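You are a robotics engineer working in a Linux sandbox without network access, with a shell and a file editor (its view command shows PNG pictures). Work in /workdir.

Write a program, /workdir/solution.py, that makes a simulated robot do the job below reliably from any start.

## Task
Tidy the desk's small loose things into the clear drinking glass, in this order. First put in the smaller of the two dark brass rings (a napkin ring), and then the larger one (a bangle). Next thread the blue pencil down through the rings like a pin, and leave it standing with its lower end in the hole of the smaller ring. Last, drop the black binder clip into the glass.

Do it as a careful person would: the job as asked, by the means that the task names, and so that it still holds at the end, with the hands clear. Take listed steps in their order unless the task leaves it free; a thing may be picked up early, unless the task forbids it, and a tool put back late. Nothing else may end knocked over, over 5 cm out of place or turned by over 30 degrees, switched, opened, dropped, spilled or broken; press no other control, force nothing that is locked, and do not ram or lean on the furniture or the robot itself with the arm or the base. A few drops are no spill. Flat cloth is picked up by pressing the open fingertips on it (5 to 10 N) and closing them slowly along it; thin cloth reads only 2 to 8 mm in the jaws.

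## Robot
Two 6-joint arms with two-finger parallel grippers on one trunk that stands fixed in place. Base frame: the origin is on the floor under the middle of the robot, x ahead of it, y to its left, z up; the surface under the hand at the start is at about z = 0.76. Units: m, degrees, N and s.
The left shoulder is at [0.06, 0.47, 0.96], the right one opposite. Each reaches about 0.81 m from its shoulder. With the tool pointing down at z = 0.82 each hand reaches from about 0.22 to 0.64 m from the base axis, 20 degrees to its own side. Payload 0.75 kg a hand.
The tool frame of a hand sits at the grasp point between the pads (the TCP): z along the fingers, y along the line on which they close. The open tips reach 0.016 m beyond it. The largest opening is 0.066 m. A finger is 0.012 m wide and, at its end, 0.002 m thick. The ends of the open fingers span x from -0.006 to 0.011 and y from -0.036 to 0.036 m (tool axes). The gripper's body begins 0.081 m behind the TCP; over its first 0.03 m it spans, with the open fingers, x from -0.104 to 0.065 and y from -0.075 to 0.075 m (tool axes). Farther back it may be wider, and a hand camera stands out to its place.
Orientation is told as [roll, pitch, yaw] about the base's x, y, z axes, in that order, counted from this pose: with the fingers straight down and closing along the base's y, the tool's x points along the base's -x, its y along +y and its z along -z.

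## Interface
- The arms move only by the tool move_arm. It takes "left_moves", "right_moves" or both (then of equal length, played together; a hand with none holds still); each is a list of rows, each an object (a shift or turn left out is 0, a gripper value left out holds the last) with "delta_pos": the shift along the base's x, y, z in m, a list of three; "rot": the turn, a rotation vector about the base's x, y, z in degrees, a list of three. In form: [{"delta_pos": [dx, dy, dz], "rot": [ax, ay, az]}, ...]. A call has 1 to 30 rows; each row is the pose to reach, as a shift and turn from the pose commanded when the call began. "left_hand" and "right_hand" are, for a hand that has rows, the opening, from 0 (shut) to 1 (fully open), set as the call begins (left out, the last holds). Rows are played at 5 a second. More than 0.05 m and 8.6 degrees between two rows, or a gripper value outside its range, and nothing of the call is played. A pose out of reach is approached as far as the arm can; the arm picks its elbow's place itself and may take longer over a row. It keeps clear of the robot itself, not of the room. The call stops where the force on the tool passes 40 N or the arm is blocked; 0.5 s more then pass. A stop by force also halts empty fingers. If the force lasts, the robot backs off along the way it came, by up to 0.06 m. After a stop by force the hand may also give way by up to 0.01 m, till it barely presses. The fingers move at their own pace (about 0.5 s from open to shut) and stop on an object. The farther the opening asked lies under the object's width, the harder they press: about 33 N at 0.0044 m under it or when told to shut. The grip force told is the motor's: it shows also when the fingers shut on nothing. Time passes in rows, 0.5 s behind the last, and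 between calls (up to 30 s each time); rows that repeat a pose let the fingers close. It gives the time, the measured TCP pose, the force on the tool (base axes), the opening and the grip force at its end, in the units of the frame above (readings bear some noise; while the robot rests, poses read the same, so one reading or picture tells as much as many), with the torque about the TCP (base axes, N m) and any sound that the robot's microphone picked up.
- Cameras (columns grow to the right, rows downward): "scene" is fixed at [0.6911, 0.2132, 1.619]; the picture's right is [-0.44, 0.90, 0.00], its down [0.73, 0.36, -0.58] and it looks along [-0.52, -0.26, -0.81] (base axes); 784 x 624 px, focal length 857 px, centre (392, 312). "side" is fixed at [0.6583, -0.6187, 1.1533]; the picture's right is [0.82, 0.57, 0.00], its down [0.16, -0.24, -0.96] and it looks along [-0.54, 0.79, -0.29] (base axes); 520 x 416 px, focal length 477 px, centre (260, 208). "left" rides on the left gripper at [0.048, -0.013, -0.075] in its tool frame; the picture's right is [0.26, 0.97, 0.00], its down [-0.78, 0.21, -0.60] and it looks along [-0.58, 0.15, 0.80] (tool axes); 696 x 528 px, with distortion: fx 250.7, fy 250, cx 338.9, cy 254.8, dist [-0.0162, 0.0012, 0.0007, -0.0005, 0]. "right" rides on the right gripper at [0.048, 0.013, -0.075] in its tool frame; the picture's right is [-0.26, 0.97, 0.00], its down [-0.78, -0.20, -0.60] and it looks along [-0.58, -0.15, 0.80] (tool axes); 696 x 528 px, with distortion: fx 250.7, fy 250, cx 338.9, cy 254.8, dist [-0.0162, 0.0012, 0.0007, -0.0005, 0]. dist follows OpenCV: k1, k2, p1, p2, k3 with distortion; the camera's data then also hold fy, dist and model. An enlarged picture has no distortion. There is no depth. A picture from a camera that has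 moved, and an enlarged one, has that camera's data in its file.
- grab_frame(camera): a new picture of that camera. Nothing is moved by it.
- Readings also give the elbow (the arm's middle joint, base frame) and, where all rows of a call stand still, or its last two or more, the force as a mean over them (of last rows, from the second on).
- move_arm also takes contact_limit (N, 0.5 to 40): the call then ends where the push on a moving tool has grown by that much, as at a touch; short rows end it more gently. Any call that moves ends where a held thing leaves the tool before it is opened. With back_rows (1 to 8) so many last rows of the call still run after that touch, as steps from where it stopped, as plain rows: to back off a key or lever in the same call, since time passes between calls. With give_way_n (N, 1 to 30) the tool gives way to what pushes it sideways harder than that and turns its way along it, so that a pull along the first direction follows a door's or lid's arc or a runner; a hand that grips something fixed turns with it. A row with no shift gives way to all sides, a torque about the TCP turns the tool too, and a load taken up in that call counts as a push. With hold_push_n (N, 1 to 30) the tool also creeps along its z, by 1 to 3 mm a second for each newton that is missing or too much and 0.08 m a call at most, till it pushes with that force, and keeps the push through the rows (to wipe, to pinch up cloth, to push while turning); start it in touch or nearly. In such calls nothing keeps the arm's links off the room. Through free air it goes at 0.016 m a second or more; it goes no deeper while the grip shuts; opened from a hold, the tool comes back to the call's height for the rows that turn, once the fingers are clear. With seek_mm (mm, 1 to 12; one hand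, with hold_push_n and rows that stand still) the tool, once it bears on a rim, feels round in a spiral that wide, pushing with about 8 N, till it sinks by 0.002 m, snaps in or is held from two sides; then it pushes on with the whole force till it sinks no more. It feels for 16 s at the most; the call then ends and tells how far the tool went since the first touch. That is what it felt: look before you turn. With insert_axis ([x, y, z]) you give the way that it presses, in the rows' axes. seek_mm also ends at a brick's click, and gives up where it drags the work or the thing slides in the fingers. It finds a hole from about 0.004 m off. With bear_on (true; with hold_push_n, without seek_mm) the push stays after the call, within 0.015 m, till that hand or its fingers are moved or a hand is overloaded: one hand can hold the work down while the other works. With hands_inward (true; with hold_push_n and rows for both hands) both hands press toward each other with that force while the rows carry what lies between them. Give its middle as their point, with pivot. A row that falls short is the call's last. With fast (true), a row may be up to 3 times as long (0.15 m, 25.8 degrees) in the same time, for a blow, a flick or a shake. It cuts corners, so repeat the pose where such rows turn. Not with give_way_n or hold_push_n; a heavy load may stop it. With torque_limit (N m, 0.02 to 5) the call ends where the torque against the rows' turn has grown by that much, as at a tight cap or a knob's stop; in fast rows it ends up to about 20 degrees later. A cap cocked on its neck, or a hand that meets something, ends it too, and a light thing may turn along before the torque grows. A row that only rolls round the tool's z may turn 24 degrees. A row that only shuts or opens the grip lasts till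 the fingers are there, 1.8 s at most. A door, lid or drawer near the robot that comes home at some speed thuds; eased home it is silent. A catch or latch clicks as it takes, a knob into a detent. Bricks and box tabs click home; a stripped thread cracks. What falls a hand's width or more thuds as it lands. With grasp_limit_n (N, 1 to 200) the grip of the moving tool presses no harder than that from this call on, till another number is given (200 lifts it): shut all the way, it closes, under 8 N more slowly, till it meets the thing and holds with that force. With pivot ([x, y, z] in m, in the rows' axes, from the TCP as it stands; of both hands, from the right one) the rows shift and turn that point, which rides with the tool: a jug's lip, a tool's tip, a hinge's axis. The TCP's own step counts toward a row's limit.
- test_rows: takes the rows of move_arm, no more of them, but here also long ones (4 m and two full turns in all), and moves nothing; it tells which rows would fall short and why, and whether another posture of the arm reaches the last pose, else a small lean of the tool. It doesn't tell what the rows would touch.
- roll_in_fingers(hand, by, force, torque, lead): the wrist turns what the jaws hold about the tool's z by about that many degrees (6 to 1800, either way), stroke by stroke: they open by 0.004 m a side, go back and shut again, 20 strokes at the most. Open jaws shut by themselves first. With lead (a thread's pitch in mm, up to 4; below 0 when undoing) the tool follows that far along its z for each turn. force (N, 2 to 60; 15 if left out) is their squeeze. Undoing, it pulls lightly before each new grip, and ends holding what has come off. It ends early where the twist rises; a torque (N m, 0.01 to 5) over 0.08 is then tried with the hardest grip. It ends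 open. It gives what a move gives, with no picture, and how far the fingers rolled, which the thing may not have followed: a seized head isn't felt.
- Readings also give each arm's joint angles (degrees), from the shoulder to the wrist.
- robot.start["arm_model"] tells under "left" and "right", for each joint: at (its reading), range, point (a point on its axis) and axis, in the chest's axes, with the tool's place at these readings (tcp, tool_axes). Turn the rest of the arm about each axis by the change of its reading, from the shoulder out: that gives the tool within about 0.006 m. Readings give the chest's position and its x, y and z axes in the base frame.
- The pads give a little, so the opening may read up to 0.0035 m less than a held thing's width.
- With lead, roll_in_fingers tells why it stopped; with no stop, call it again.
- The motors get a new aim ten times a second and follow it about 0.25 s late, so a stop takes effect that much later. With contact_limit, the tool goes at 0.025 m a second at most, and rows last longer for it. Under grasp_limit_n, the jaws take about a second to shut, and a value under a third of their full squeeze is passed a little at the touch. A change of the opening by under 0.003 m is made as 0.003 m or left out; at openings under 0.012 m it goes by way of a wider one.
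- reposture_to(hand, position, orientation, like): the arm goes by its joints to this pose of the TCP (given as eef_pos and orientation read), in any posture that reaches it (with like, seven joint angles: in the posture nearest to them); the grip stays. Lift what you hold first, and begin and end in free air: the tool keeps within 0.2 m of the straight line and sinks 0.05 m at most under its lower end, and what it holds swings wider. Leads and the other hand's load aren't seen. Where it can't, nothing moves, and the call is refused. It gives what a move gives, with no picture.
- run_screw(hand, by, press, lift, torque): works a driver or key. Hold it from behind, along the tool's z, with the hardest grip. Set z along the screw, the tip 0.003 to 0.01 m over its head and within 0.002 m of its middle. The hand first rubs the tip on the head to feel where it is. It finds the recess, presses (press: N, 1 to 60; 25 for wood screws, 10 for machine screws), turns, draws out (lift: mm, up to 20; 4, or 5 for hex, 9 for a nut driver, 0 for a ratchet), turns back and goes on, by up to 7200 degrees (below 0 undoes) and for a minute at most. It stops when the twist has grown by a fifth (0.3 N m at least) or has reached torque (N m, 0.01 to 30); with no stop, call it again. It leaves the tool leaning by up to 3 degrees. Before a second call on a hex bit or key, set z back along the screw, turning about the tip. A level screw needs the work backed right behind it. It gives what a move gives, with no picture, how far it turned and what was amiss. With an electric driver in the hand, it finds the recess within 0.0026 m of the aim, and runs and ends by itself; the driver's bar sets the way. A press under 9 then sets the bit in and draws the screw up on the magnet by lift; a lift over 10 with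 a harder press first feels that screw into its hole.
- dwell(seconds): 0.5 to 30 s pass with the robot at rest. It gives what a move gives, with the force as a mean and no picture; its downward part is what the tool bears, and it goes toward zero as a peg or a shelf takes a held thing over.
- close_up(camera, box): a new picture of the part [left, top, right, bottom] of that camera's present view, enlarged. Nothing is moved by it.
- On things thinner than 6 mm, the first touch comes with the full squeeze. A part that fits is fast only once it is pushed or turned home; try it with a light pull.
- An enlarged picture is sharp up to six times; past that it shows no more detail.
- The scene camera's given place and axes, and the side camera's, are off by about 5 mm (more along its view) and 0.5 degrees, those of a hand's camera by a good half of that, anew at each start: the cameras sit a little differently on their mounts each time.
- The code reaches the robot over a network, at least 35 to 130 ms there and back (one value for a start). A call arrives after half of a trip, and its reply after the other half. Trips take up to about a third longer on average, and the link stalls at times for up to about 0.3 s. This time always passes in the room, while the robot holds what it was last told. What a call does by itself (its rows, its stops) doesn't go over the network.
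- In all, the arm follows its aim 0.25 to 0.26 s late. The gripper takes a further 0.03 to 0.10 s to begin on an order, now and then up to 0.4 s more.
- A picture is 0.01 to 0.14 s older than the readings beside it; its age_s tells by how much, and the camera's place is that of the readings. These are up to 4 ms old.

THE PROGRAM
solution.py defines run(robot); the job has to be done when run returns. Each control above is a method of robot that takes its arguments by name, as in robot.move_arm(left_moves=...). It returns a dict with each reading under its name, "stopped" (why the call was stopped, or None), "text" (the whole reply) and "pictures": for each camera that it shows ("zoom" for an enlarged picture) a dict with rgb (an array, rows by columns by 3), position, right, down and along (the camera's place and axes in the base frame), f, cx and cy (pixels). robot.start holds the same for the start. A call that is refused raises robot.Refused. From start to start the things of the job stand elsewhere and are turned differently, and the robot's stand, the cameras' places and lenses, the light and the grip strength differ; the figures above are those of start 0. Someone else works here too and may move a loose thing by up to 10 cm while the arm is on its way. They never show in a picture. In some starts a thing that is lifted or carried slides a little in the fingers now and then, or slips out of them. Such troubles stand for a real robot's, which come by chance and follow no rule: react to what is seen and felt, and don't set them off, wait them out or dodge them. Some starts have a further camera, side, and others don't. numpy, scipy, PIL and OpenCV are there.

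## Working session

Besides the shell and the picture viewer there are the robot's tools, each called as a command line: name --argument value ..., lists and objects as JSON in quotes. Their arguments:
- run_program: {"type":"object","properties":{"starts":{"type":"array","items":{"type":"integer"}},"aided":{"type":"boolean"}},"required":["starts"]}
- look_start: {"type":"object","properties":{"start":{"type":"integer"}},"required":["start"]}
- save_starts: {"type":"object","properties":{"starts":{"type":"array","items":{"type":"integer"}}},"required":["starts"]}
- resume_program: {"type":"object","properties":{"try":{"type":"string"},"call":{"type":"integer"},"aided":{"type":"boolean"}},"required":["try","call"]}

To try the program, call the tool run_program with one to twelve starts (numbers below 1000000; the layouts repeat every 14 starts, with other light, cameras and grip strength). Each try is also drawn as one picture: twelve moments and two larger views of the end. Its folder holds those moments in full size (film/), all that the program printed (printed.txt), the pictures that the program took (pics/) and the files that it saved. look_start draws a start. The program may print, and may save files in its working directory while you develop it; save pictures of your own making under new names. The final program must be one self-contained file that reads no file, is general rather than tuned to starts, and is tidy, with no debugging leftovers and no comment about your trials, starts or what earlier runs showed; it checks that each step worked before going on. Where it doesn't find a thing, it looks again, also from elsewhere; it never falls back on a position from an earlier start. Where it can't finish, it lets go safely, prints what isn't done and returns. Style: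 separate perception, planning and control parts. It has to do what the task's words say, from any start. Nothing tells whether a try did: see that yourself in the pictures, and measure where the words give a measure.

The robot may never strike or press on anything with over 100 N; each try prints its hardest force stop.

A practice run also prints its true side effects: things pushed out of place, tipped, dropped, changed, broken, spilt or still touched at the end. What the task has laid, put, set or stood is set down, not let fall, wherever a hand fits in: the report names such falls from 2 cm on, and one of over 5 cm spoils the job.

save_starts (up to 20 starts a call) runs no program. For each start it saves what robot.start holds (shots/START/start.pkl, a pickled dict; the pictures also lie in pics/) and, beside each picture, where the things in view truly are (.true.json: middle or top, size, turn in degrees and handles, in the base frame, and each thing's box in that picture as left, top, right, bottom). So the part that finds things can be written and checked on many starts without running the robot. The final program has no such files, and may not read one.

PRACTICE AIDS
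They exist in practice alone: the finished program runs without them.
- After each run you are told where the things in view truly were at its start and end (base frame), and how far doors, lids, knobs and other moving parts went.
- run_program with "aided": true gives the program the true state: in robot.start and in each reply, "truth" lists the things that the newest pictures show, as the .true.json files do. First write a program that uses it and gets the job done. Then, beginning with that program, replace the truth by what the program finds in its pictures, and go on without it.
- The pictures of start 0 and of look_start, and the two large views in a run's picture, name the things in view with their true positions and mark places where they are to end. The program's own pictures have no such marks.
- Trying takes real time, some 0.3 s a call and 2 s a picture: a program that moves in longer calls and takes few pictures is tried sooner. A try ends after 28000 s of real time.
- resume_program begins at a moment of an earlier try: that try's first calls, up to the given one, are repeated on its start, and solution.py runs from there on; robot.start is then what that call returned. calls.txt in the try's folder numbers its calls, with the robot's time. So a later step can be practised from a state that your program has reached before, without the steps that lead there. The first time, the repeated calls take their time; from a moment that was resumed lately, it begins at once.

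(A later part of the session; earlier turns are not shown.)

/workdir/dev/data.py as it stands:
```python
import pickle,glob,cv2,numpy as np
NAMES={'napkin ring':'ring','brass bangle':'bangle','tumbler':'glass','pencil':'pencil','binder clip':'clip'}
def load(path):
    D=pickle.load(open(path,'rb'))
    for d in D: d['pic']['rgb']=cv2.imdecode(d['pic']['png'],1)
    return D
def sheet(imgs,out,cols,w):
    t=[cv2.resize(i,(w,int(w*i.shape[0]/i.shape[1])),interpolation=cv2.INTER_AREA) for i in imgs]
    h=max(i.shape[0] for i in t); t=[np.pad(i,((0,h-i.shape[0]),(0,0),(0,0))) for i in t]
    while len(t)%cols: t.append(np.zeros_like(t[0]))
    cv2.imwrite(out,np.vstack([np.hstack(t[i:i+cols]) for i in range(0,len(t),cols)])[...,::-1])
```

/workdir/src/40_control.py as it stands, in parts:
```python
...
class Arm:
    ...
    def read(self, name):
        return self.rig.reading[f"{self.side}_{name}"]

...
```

View /workdir/v/a.png

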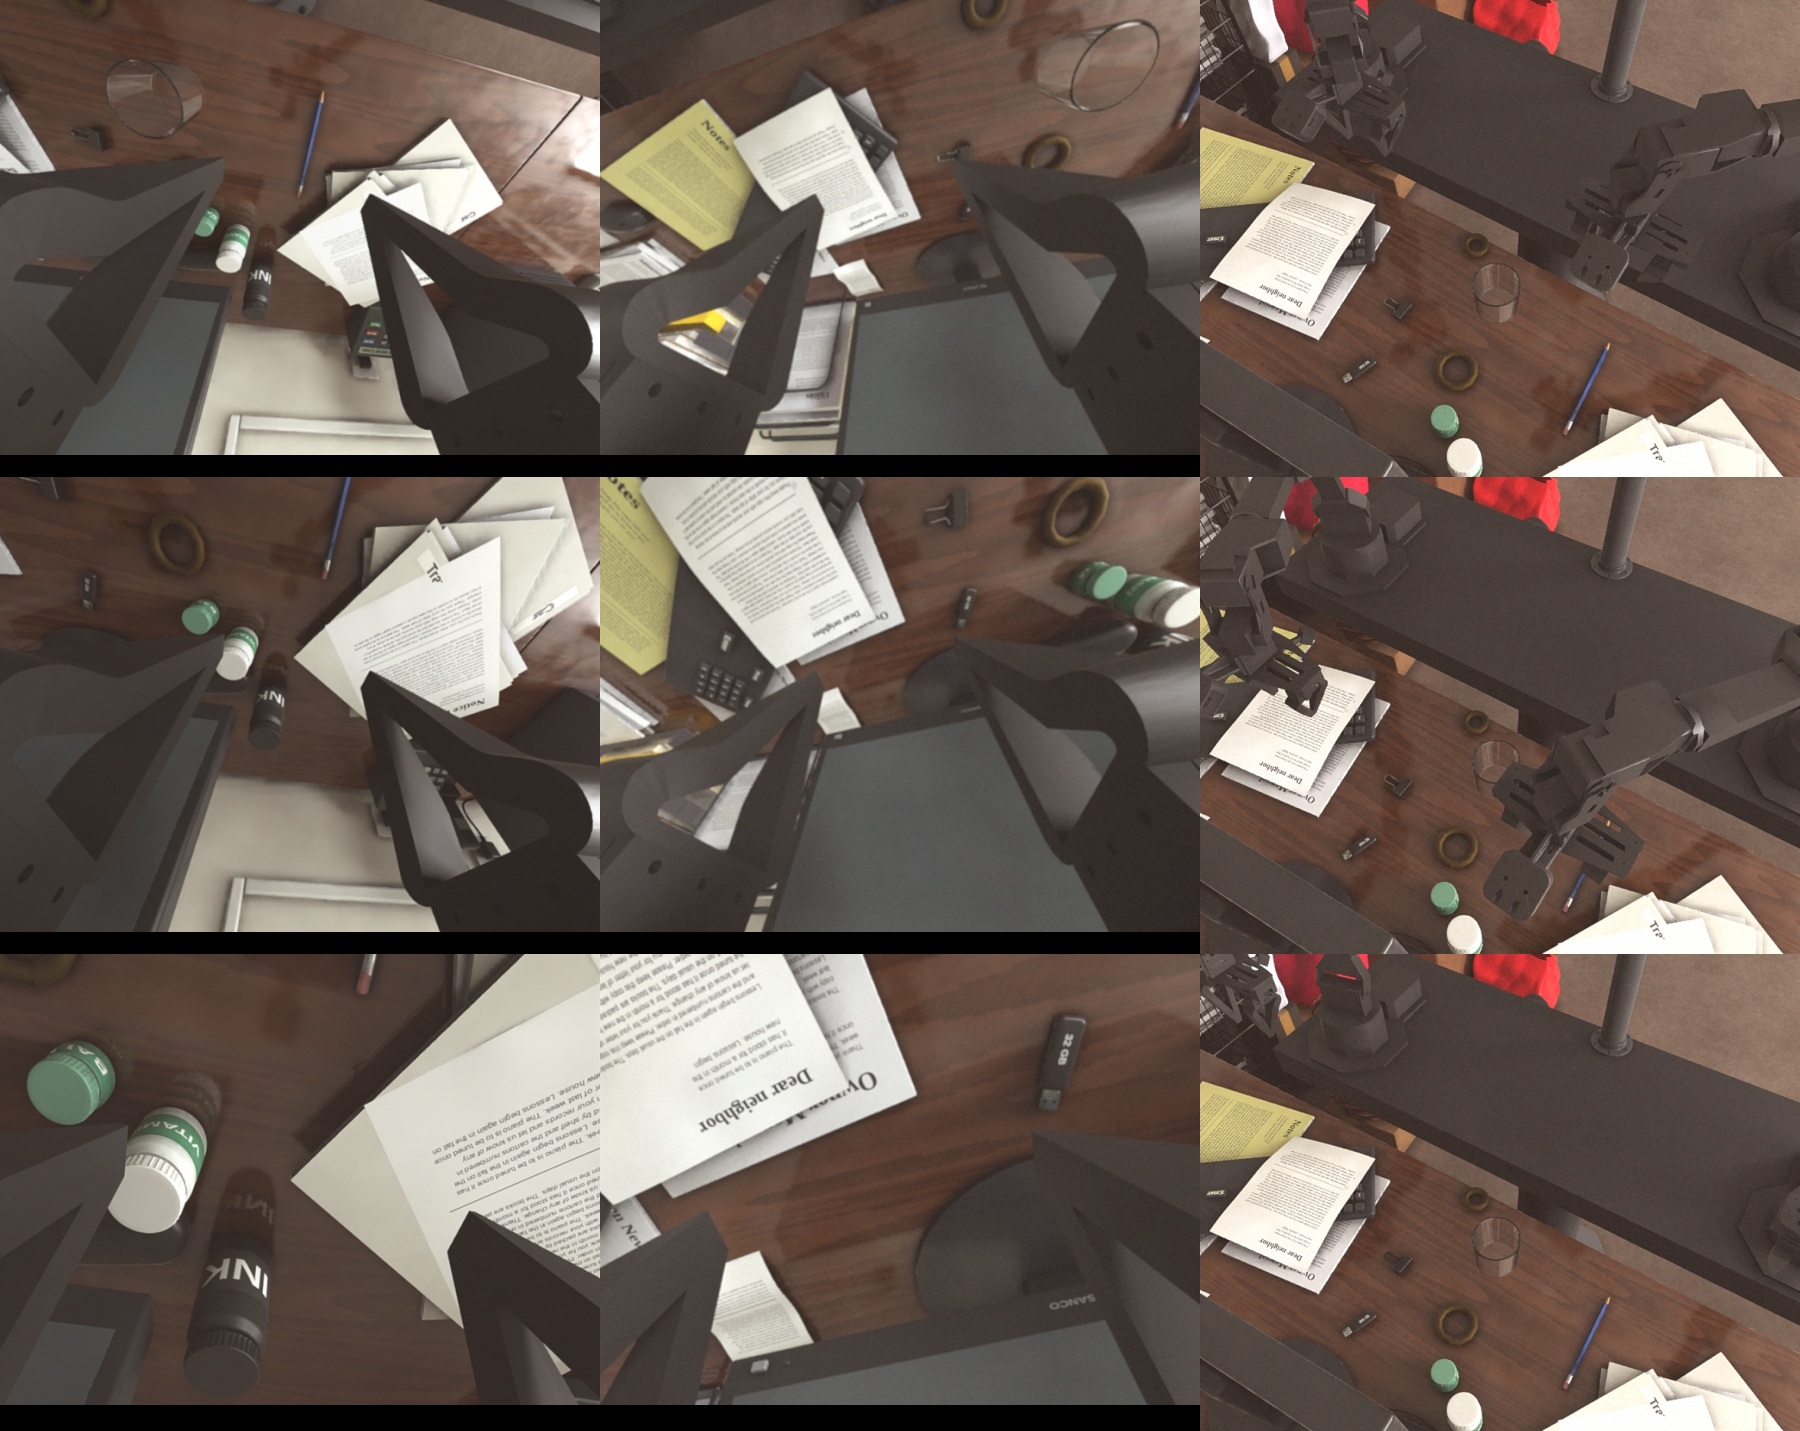

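View /workdir/v/b.png

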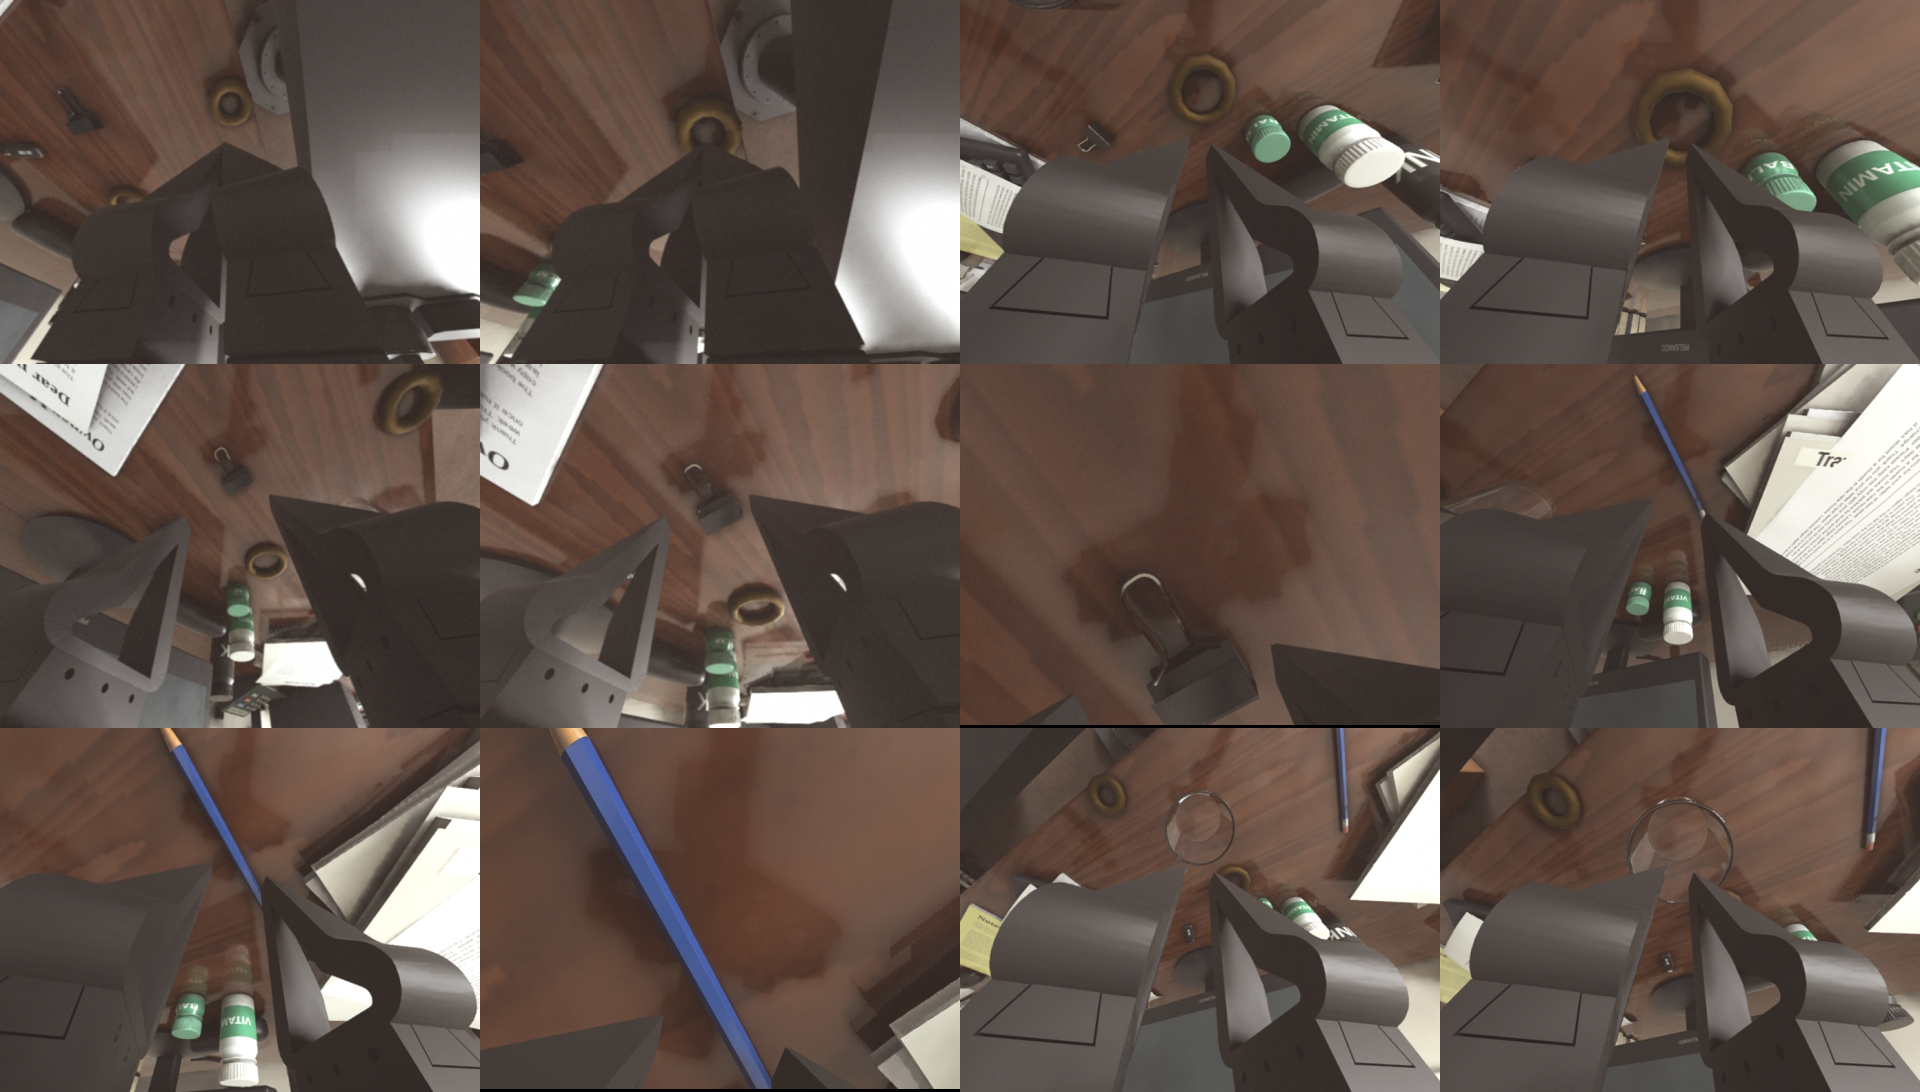

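```bash
cd /workdir; cat > dev/feat.py <<'E'
import sys; sys.path.insert(0,'dev')
from data import *
exec(open('src/00_base.py').read())
def project(p,P):
    d=(P-p['position'])@np.array([p['right'],p['down'],p['along']]).T
    x=d[...,0]/d[...,2]; y=d[...,1]/d[...,2]
    if 'dist' in p:
        k=p['dist']; r=x*x+y*y; g=1+k[0]*r+k[1]*r*r
        x,y=x*g+2*k[2]*x*y+k[3]*(r+2*x*x),y*g+k[2]*(r+2*y*y)+2*k[3]*x*y
    return np.stack([p['f']*x+p['cx'],p.get('fy',p['f'])*y+p['cy']],-1).astype(np.float32)
def ortho(p,c,half,res,z):
    a=np.arange(-half,half,res); X,Y=np.meshgrid(c[0]+a,c[1]+a,indexing='ij')
    uv=project(p,np.stack([X,Y,0*X+z],-1))
    return cv2.remap(p['rgb'],uv,None,cv2.INTER_LINEAR)
if __name__=='__main__':
  name=sys.argv[1]; half=float(sys.argv[2]); z=float(sys.argv[3]); rows=[]
  for s in range(14,21):
    D=load(f'runs/012_start{s}/data.pkl'); ims=[]
    for d in D:
        if (d['tag'] in('near','far') and d['cam']!='scene') or d['tag']=='park' or d['tag'].endswith(name):
            t=[t for t in d['truth'] if t['name']==name]
            if t and len(ims)<8: ims.append(ortho(d['pic'],t[0]['centre'],half,half/100,z))
    rows+=ims+[0*ims[0]]*(8-len(ims))
  sheet([np.clip(r*1.6,0,255).astype(np.uint8) for r in rows],'v/a.png',8,200)
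E
python3 dev/feat.py 'binder clip' 0.06 0.768; cp v/a.png v/b.png;  python3 dev/feat.py 'tumbler' 0.08 0.852
```

```text
(no output)
```

View /workdir/v/b.png

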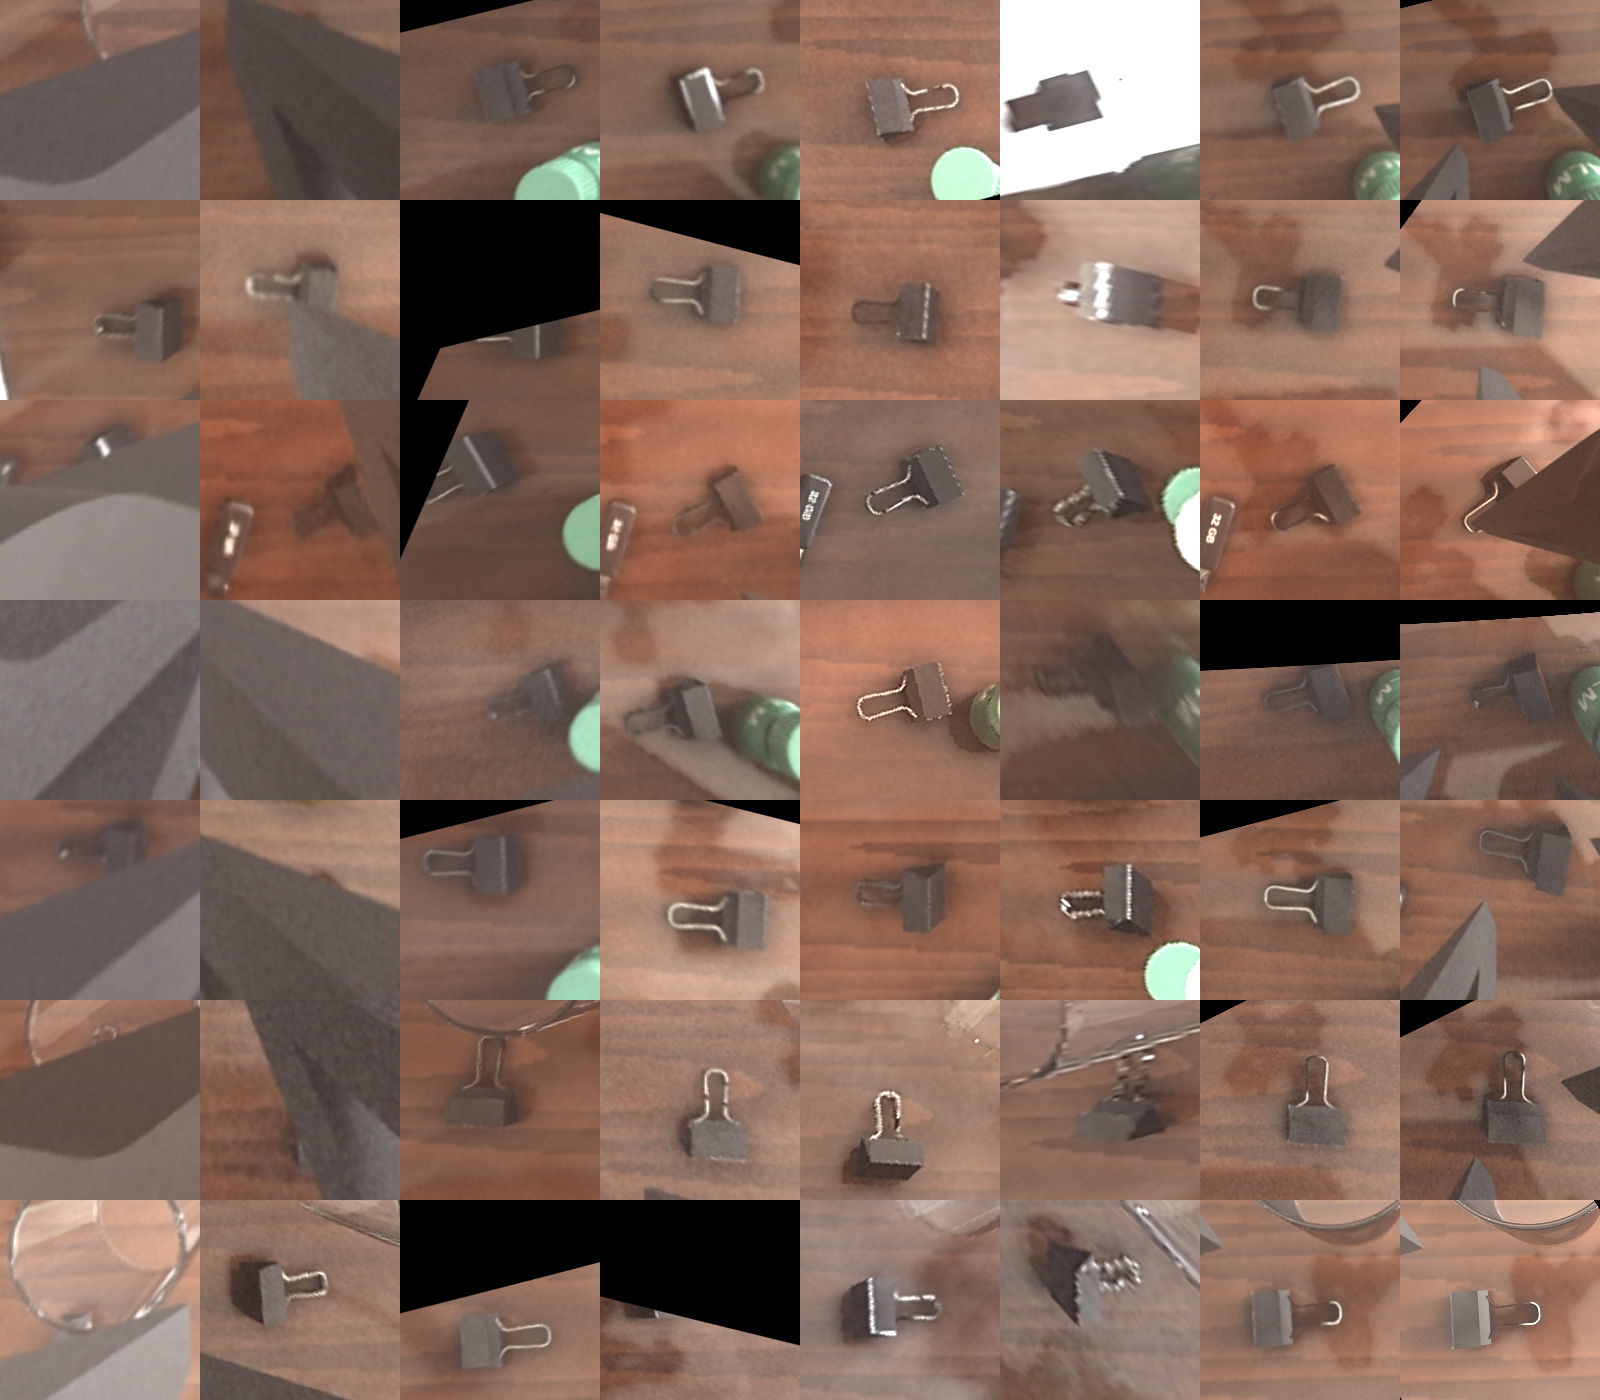

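View /workdir/v/a.png

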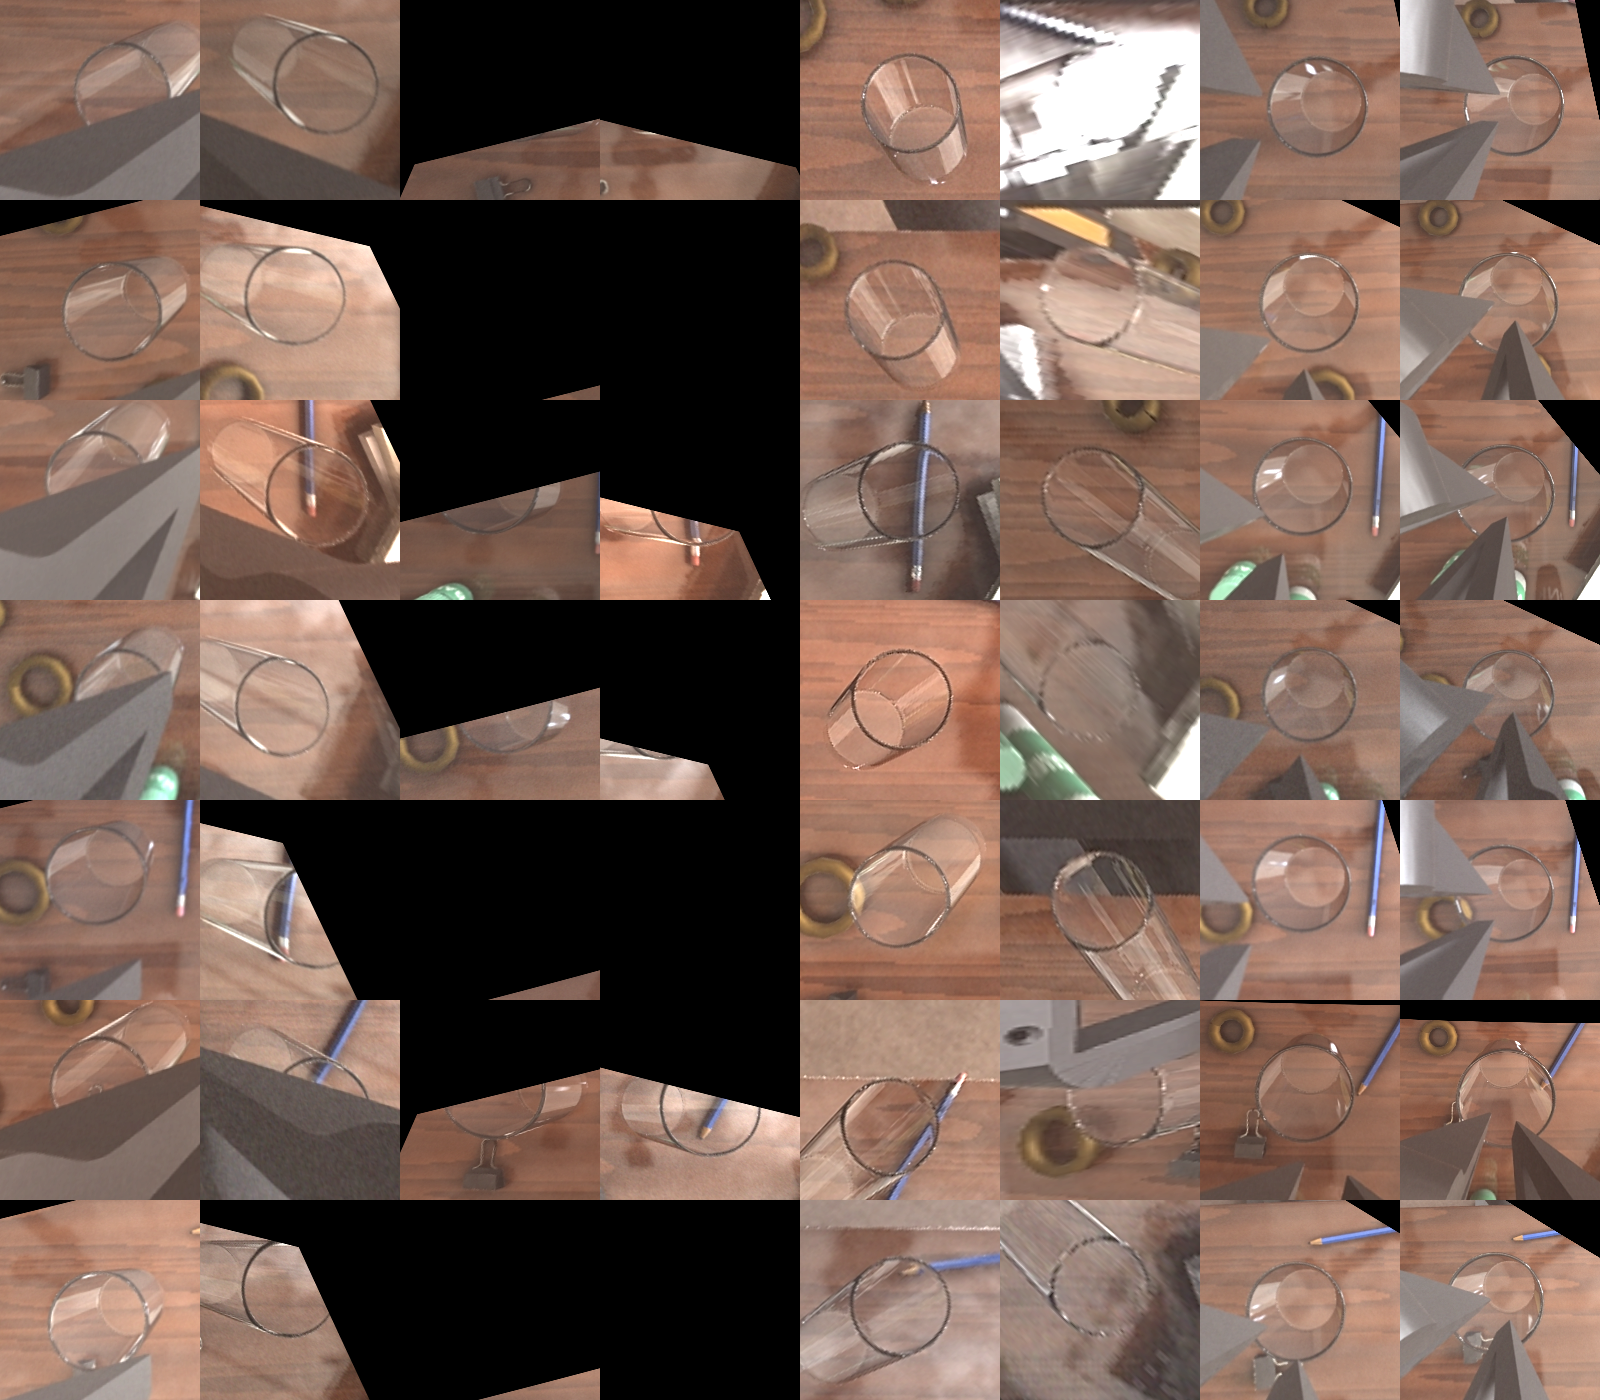

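```bash
cd /workdir; cat > dev/tips.py <<'E'
from feat import *
ims=[]
def fing(gap,s,hs=(0,0.01,0.02,0.03,0.04)):
    out={}
    for sx in(1,-1):
        for o in(0,1):
            out[sx,o]=np.array([[sx*(0.0055+0.29*h),s*(gap/2+(0.002+0.46*h if o else 0.1*h)),0.016-h] for h in hs])
    return out
for s in (14,15,17,19):
    D=load(f'runs/012_start{s}/data.pkl')
    for side in('left','right'):
        V=[d for d in D if d['cam']==side and d['tag'] in('start','near','far')]
        G=0
        for d in V:
            L=np.log(cv2.GaussianBlur(d['pic']['rgb'].astype(np.float32),(0,0),0.8)+5)
            G=G+np.sqrt(np.sqrt((cv2.Sobel(L,-1,1,0)**2+cv2.Sobel(L,-1,0,1)**2).sum(-1)))/3
        im=np.clip(G*300,0,255).astype(np.uint8); x0,y0,k=150,140,2.5
        im=cv2.cvtColor(cv2.resize(im[y0:y0+200,x0:x0+380],None,fx=k,fy=k),cv2.COLOR_GRAY2RGB)
        d=V[1]
        for sg in(1,-1):
            for (sx,o),P in fing(d['gap'],sg).items():
                uv=(project(d['pic'],d['tcp']+P@d['axes'].T)-[x0,y0]+0.5)*k
                for p in uv: cv2.circle(im,(int(p[0]),int(p[1])),2,{(1,1):(255,0,0),(1,0):(255,255,0),(-1,0):(0,255,0),(-1,1):(0,128,255)}[sx,o],-1)
        ims.append(im); print(s,side,d['gap'],np.round(d['axes'].T@(d['pic']['position']-d['tcp']),4))
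sheet(ims,'v/a.png',2,800)
E
PYTHONPATH=dev python3 dev/tips.py
```

```text
Traceback (most recent call last):
  File "/workdir/dev/tips.py", line 1, in <module>
    from feat import *
  File "/workdir/dev/feat.py", line 2, in <module>
    from data import *
  File "/workdir/dev/data.py", line 1, in <module>
    import pickle,glob,cv2,numpy as np
ModuleNotFoundError: No module named 'cv2'
```

View /workdir/v/a.png

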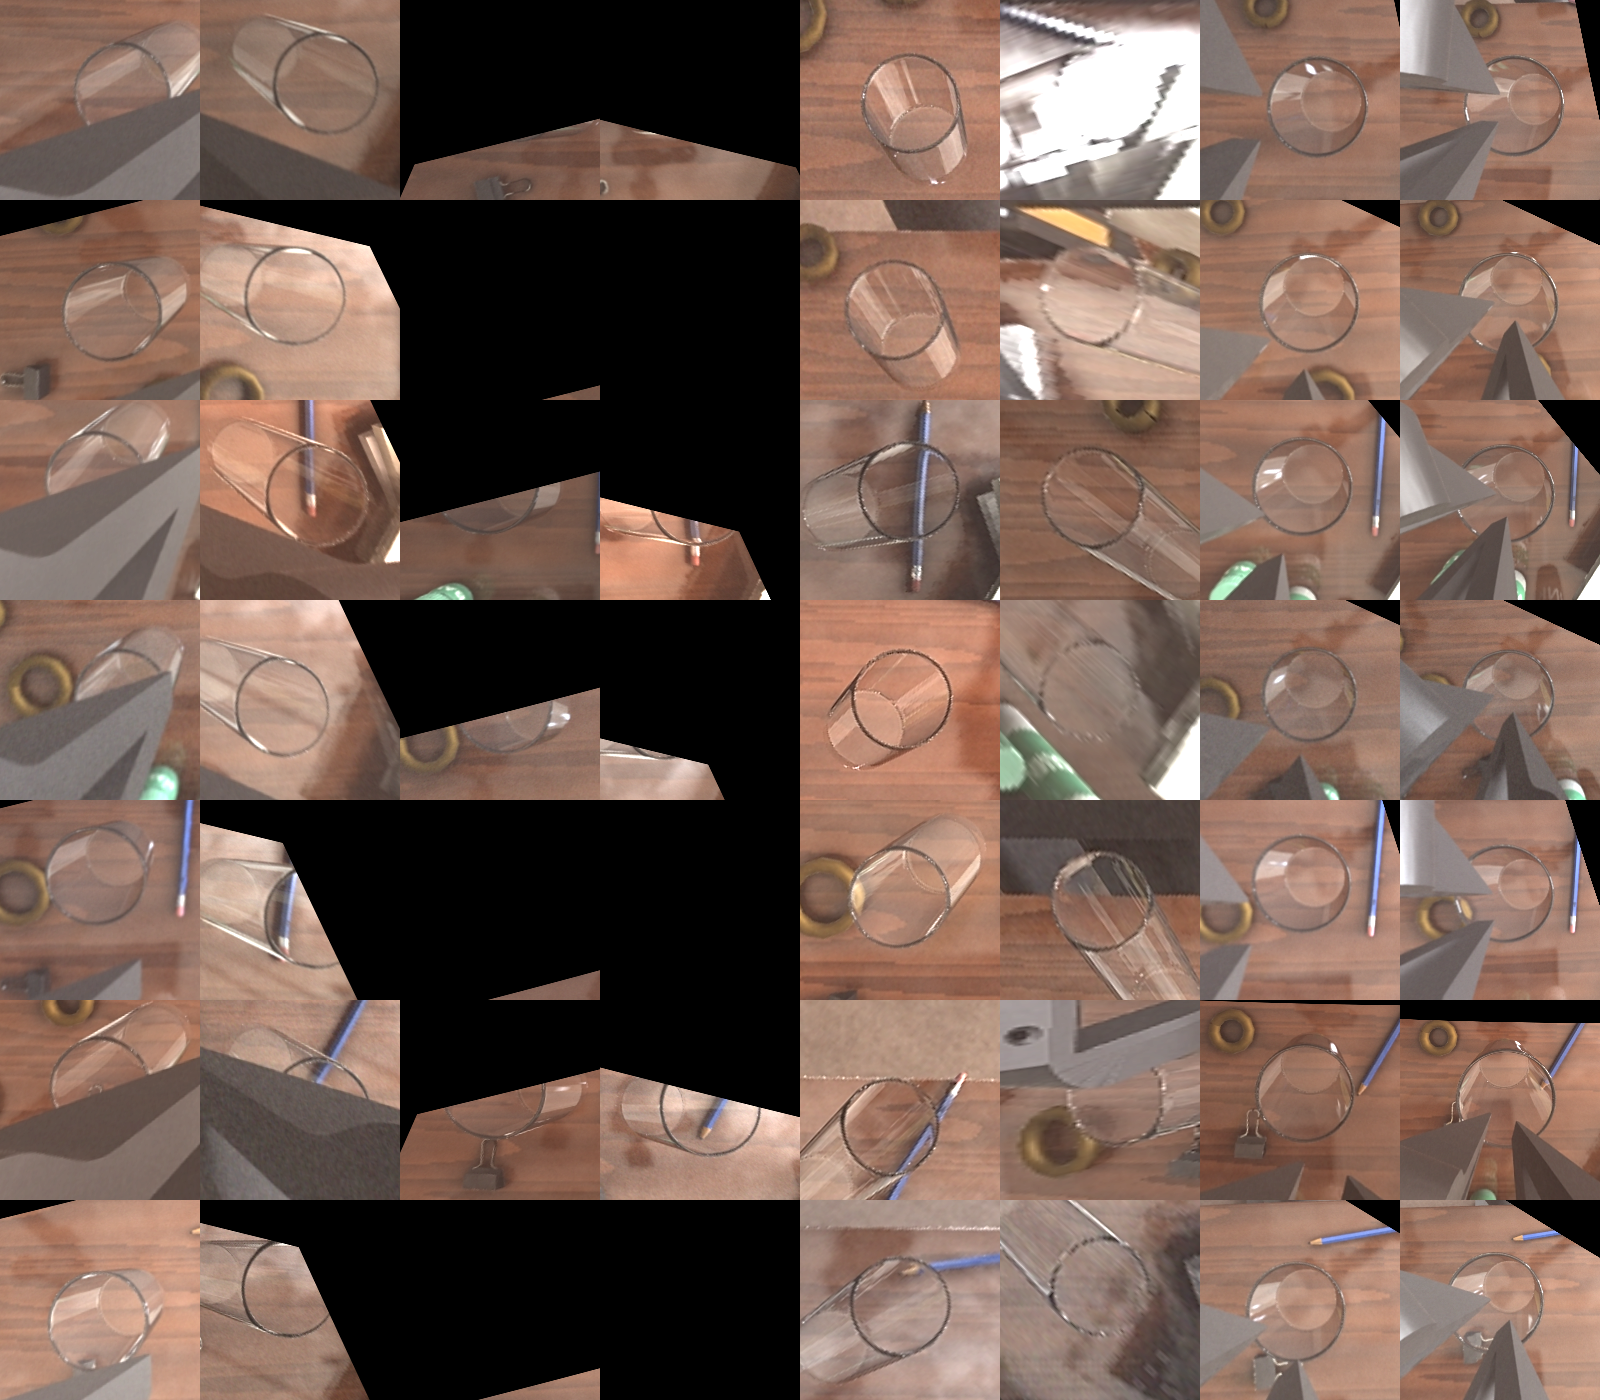

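```bash
cd /workdir; rm v/a.png; python3 dev/tips.py
```

```text
14 left 0.0659 [ 0.0486 -0.0132 -0.074 ]
14 right 0.0659 [ 0.0477  0.0119 -0.0742]
15 left 0.0659 [ 0.0485 -0.0123 -0.0743]
15 right 0.0659 [ 0.0491  0.0117 -0.0741]
17 left 0.066 [ 0.0486 -0.0134 -0.0742]
17 right 0.066 [ 0.0473  0.0126 -0.0741]
19 left 0.066 [ 0.0485 -0.0121 -0.0741]
19 right 0.066 [ 0.0498  0.0122 -0.0737]
```

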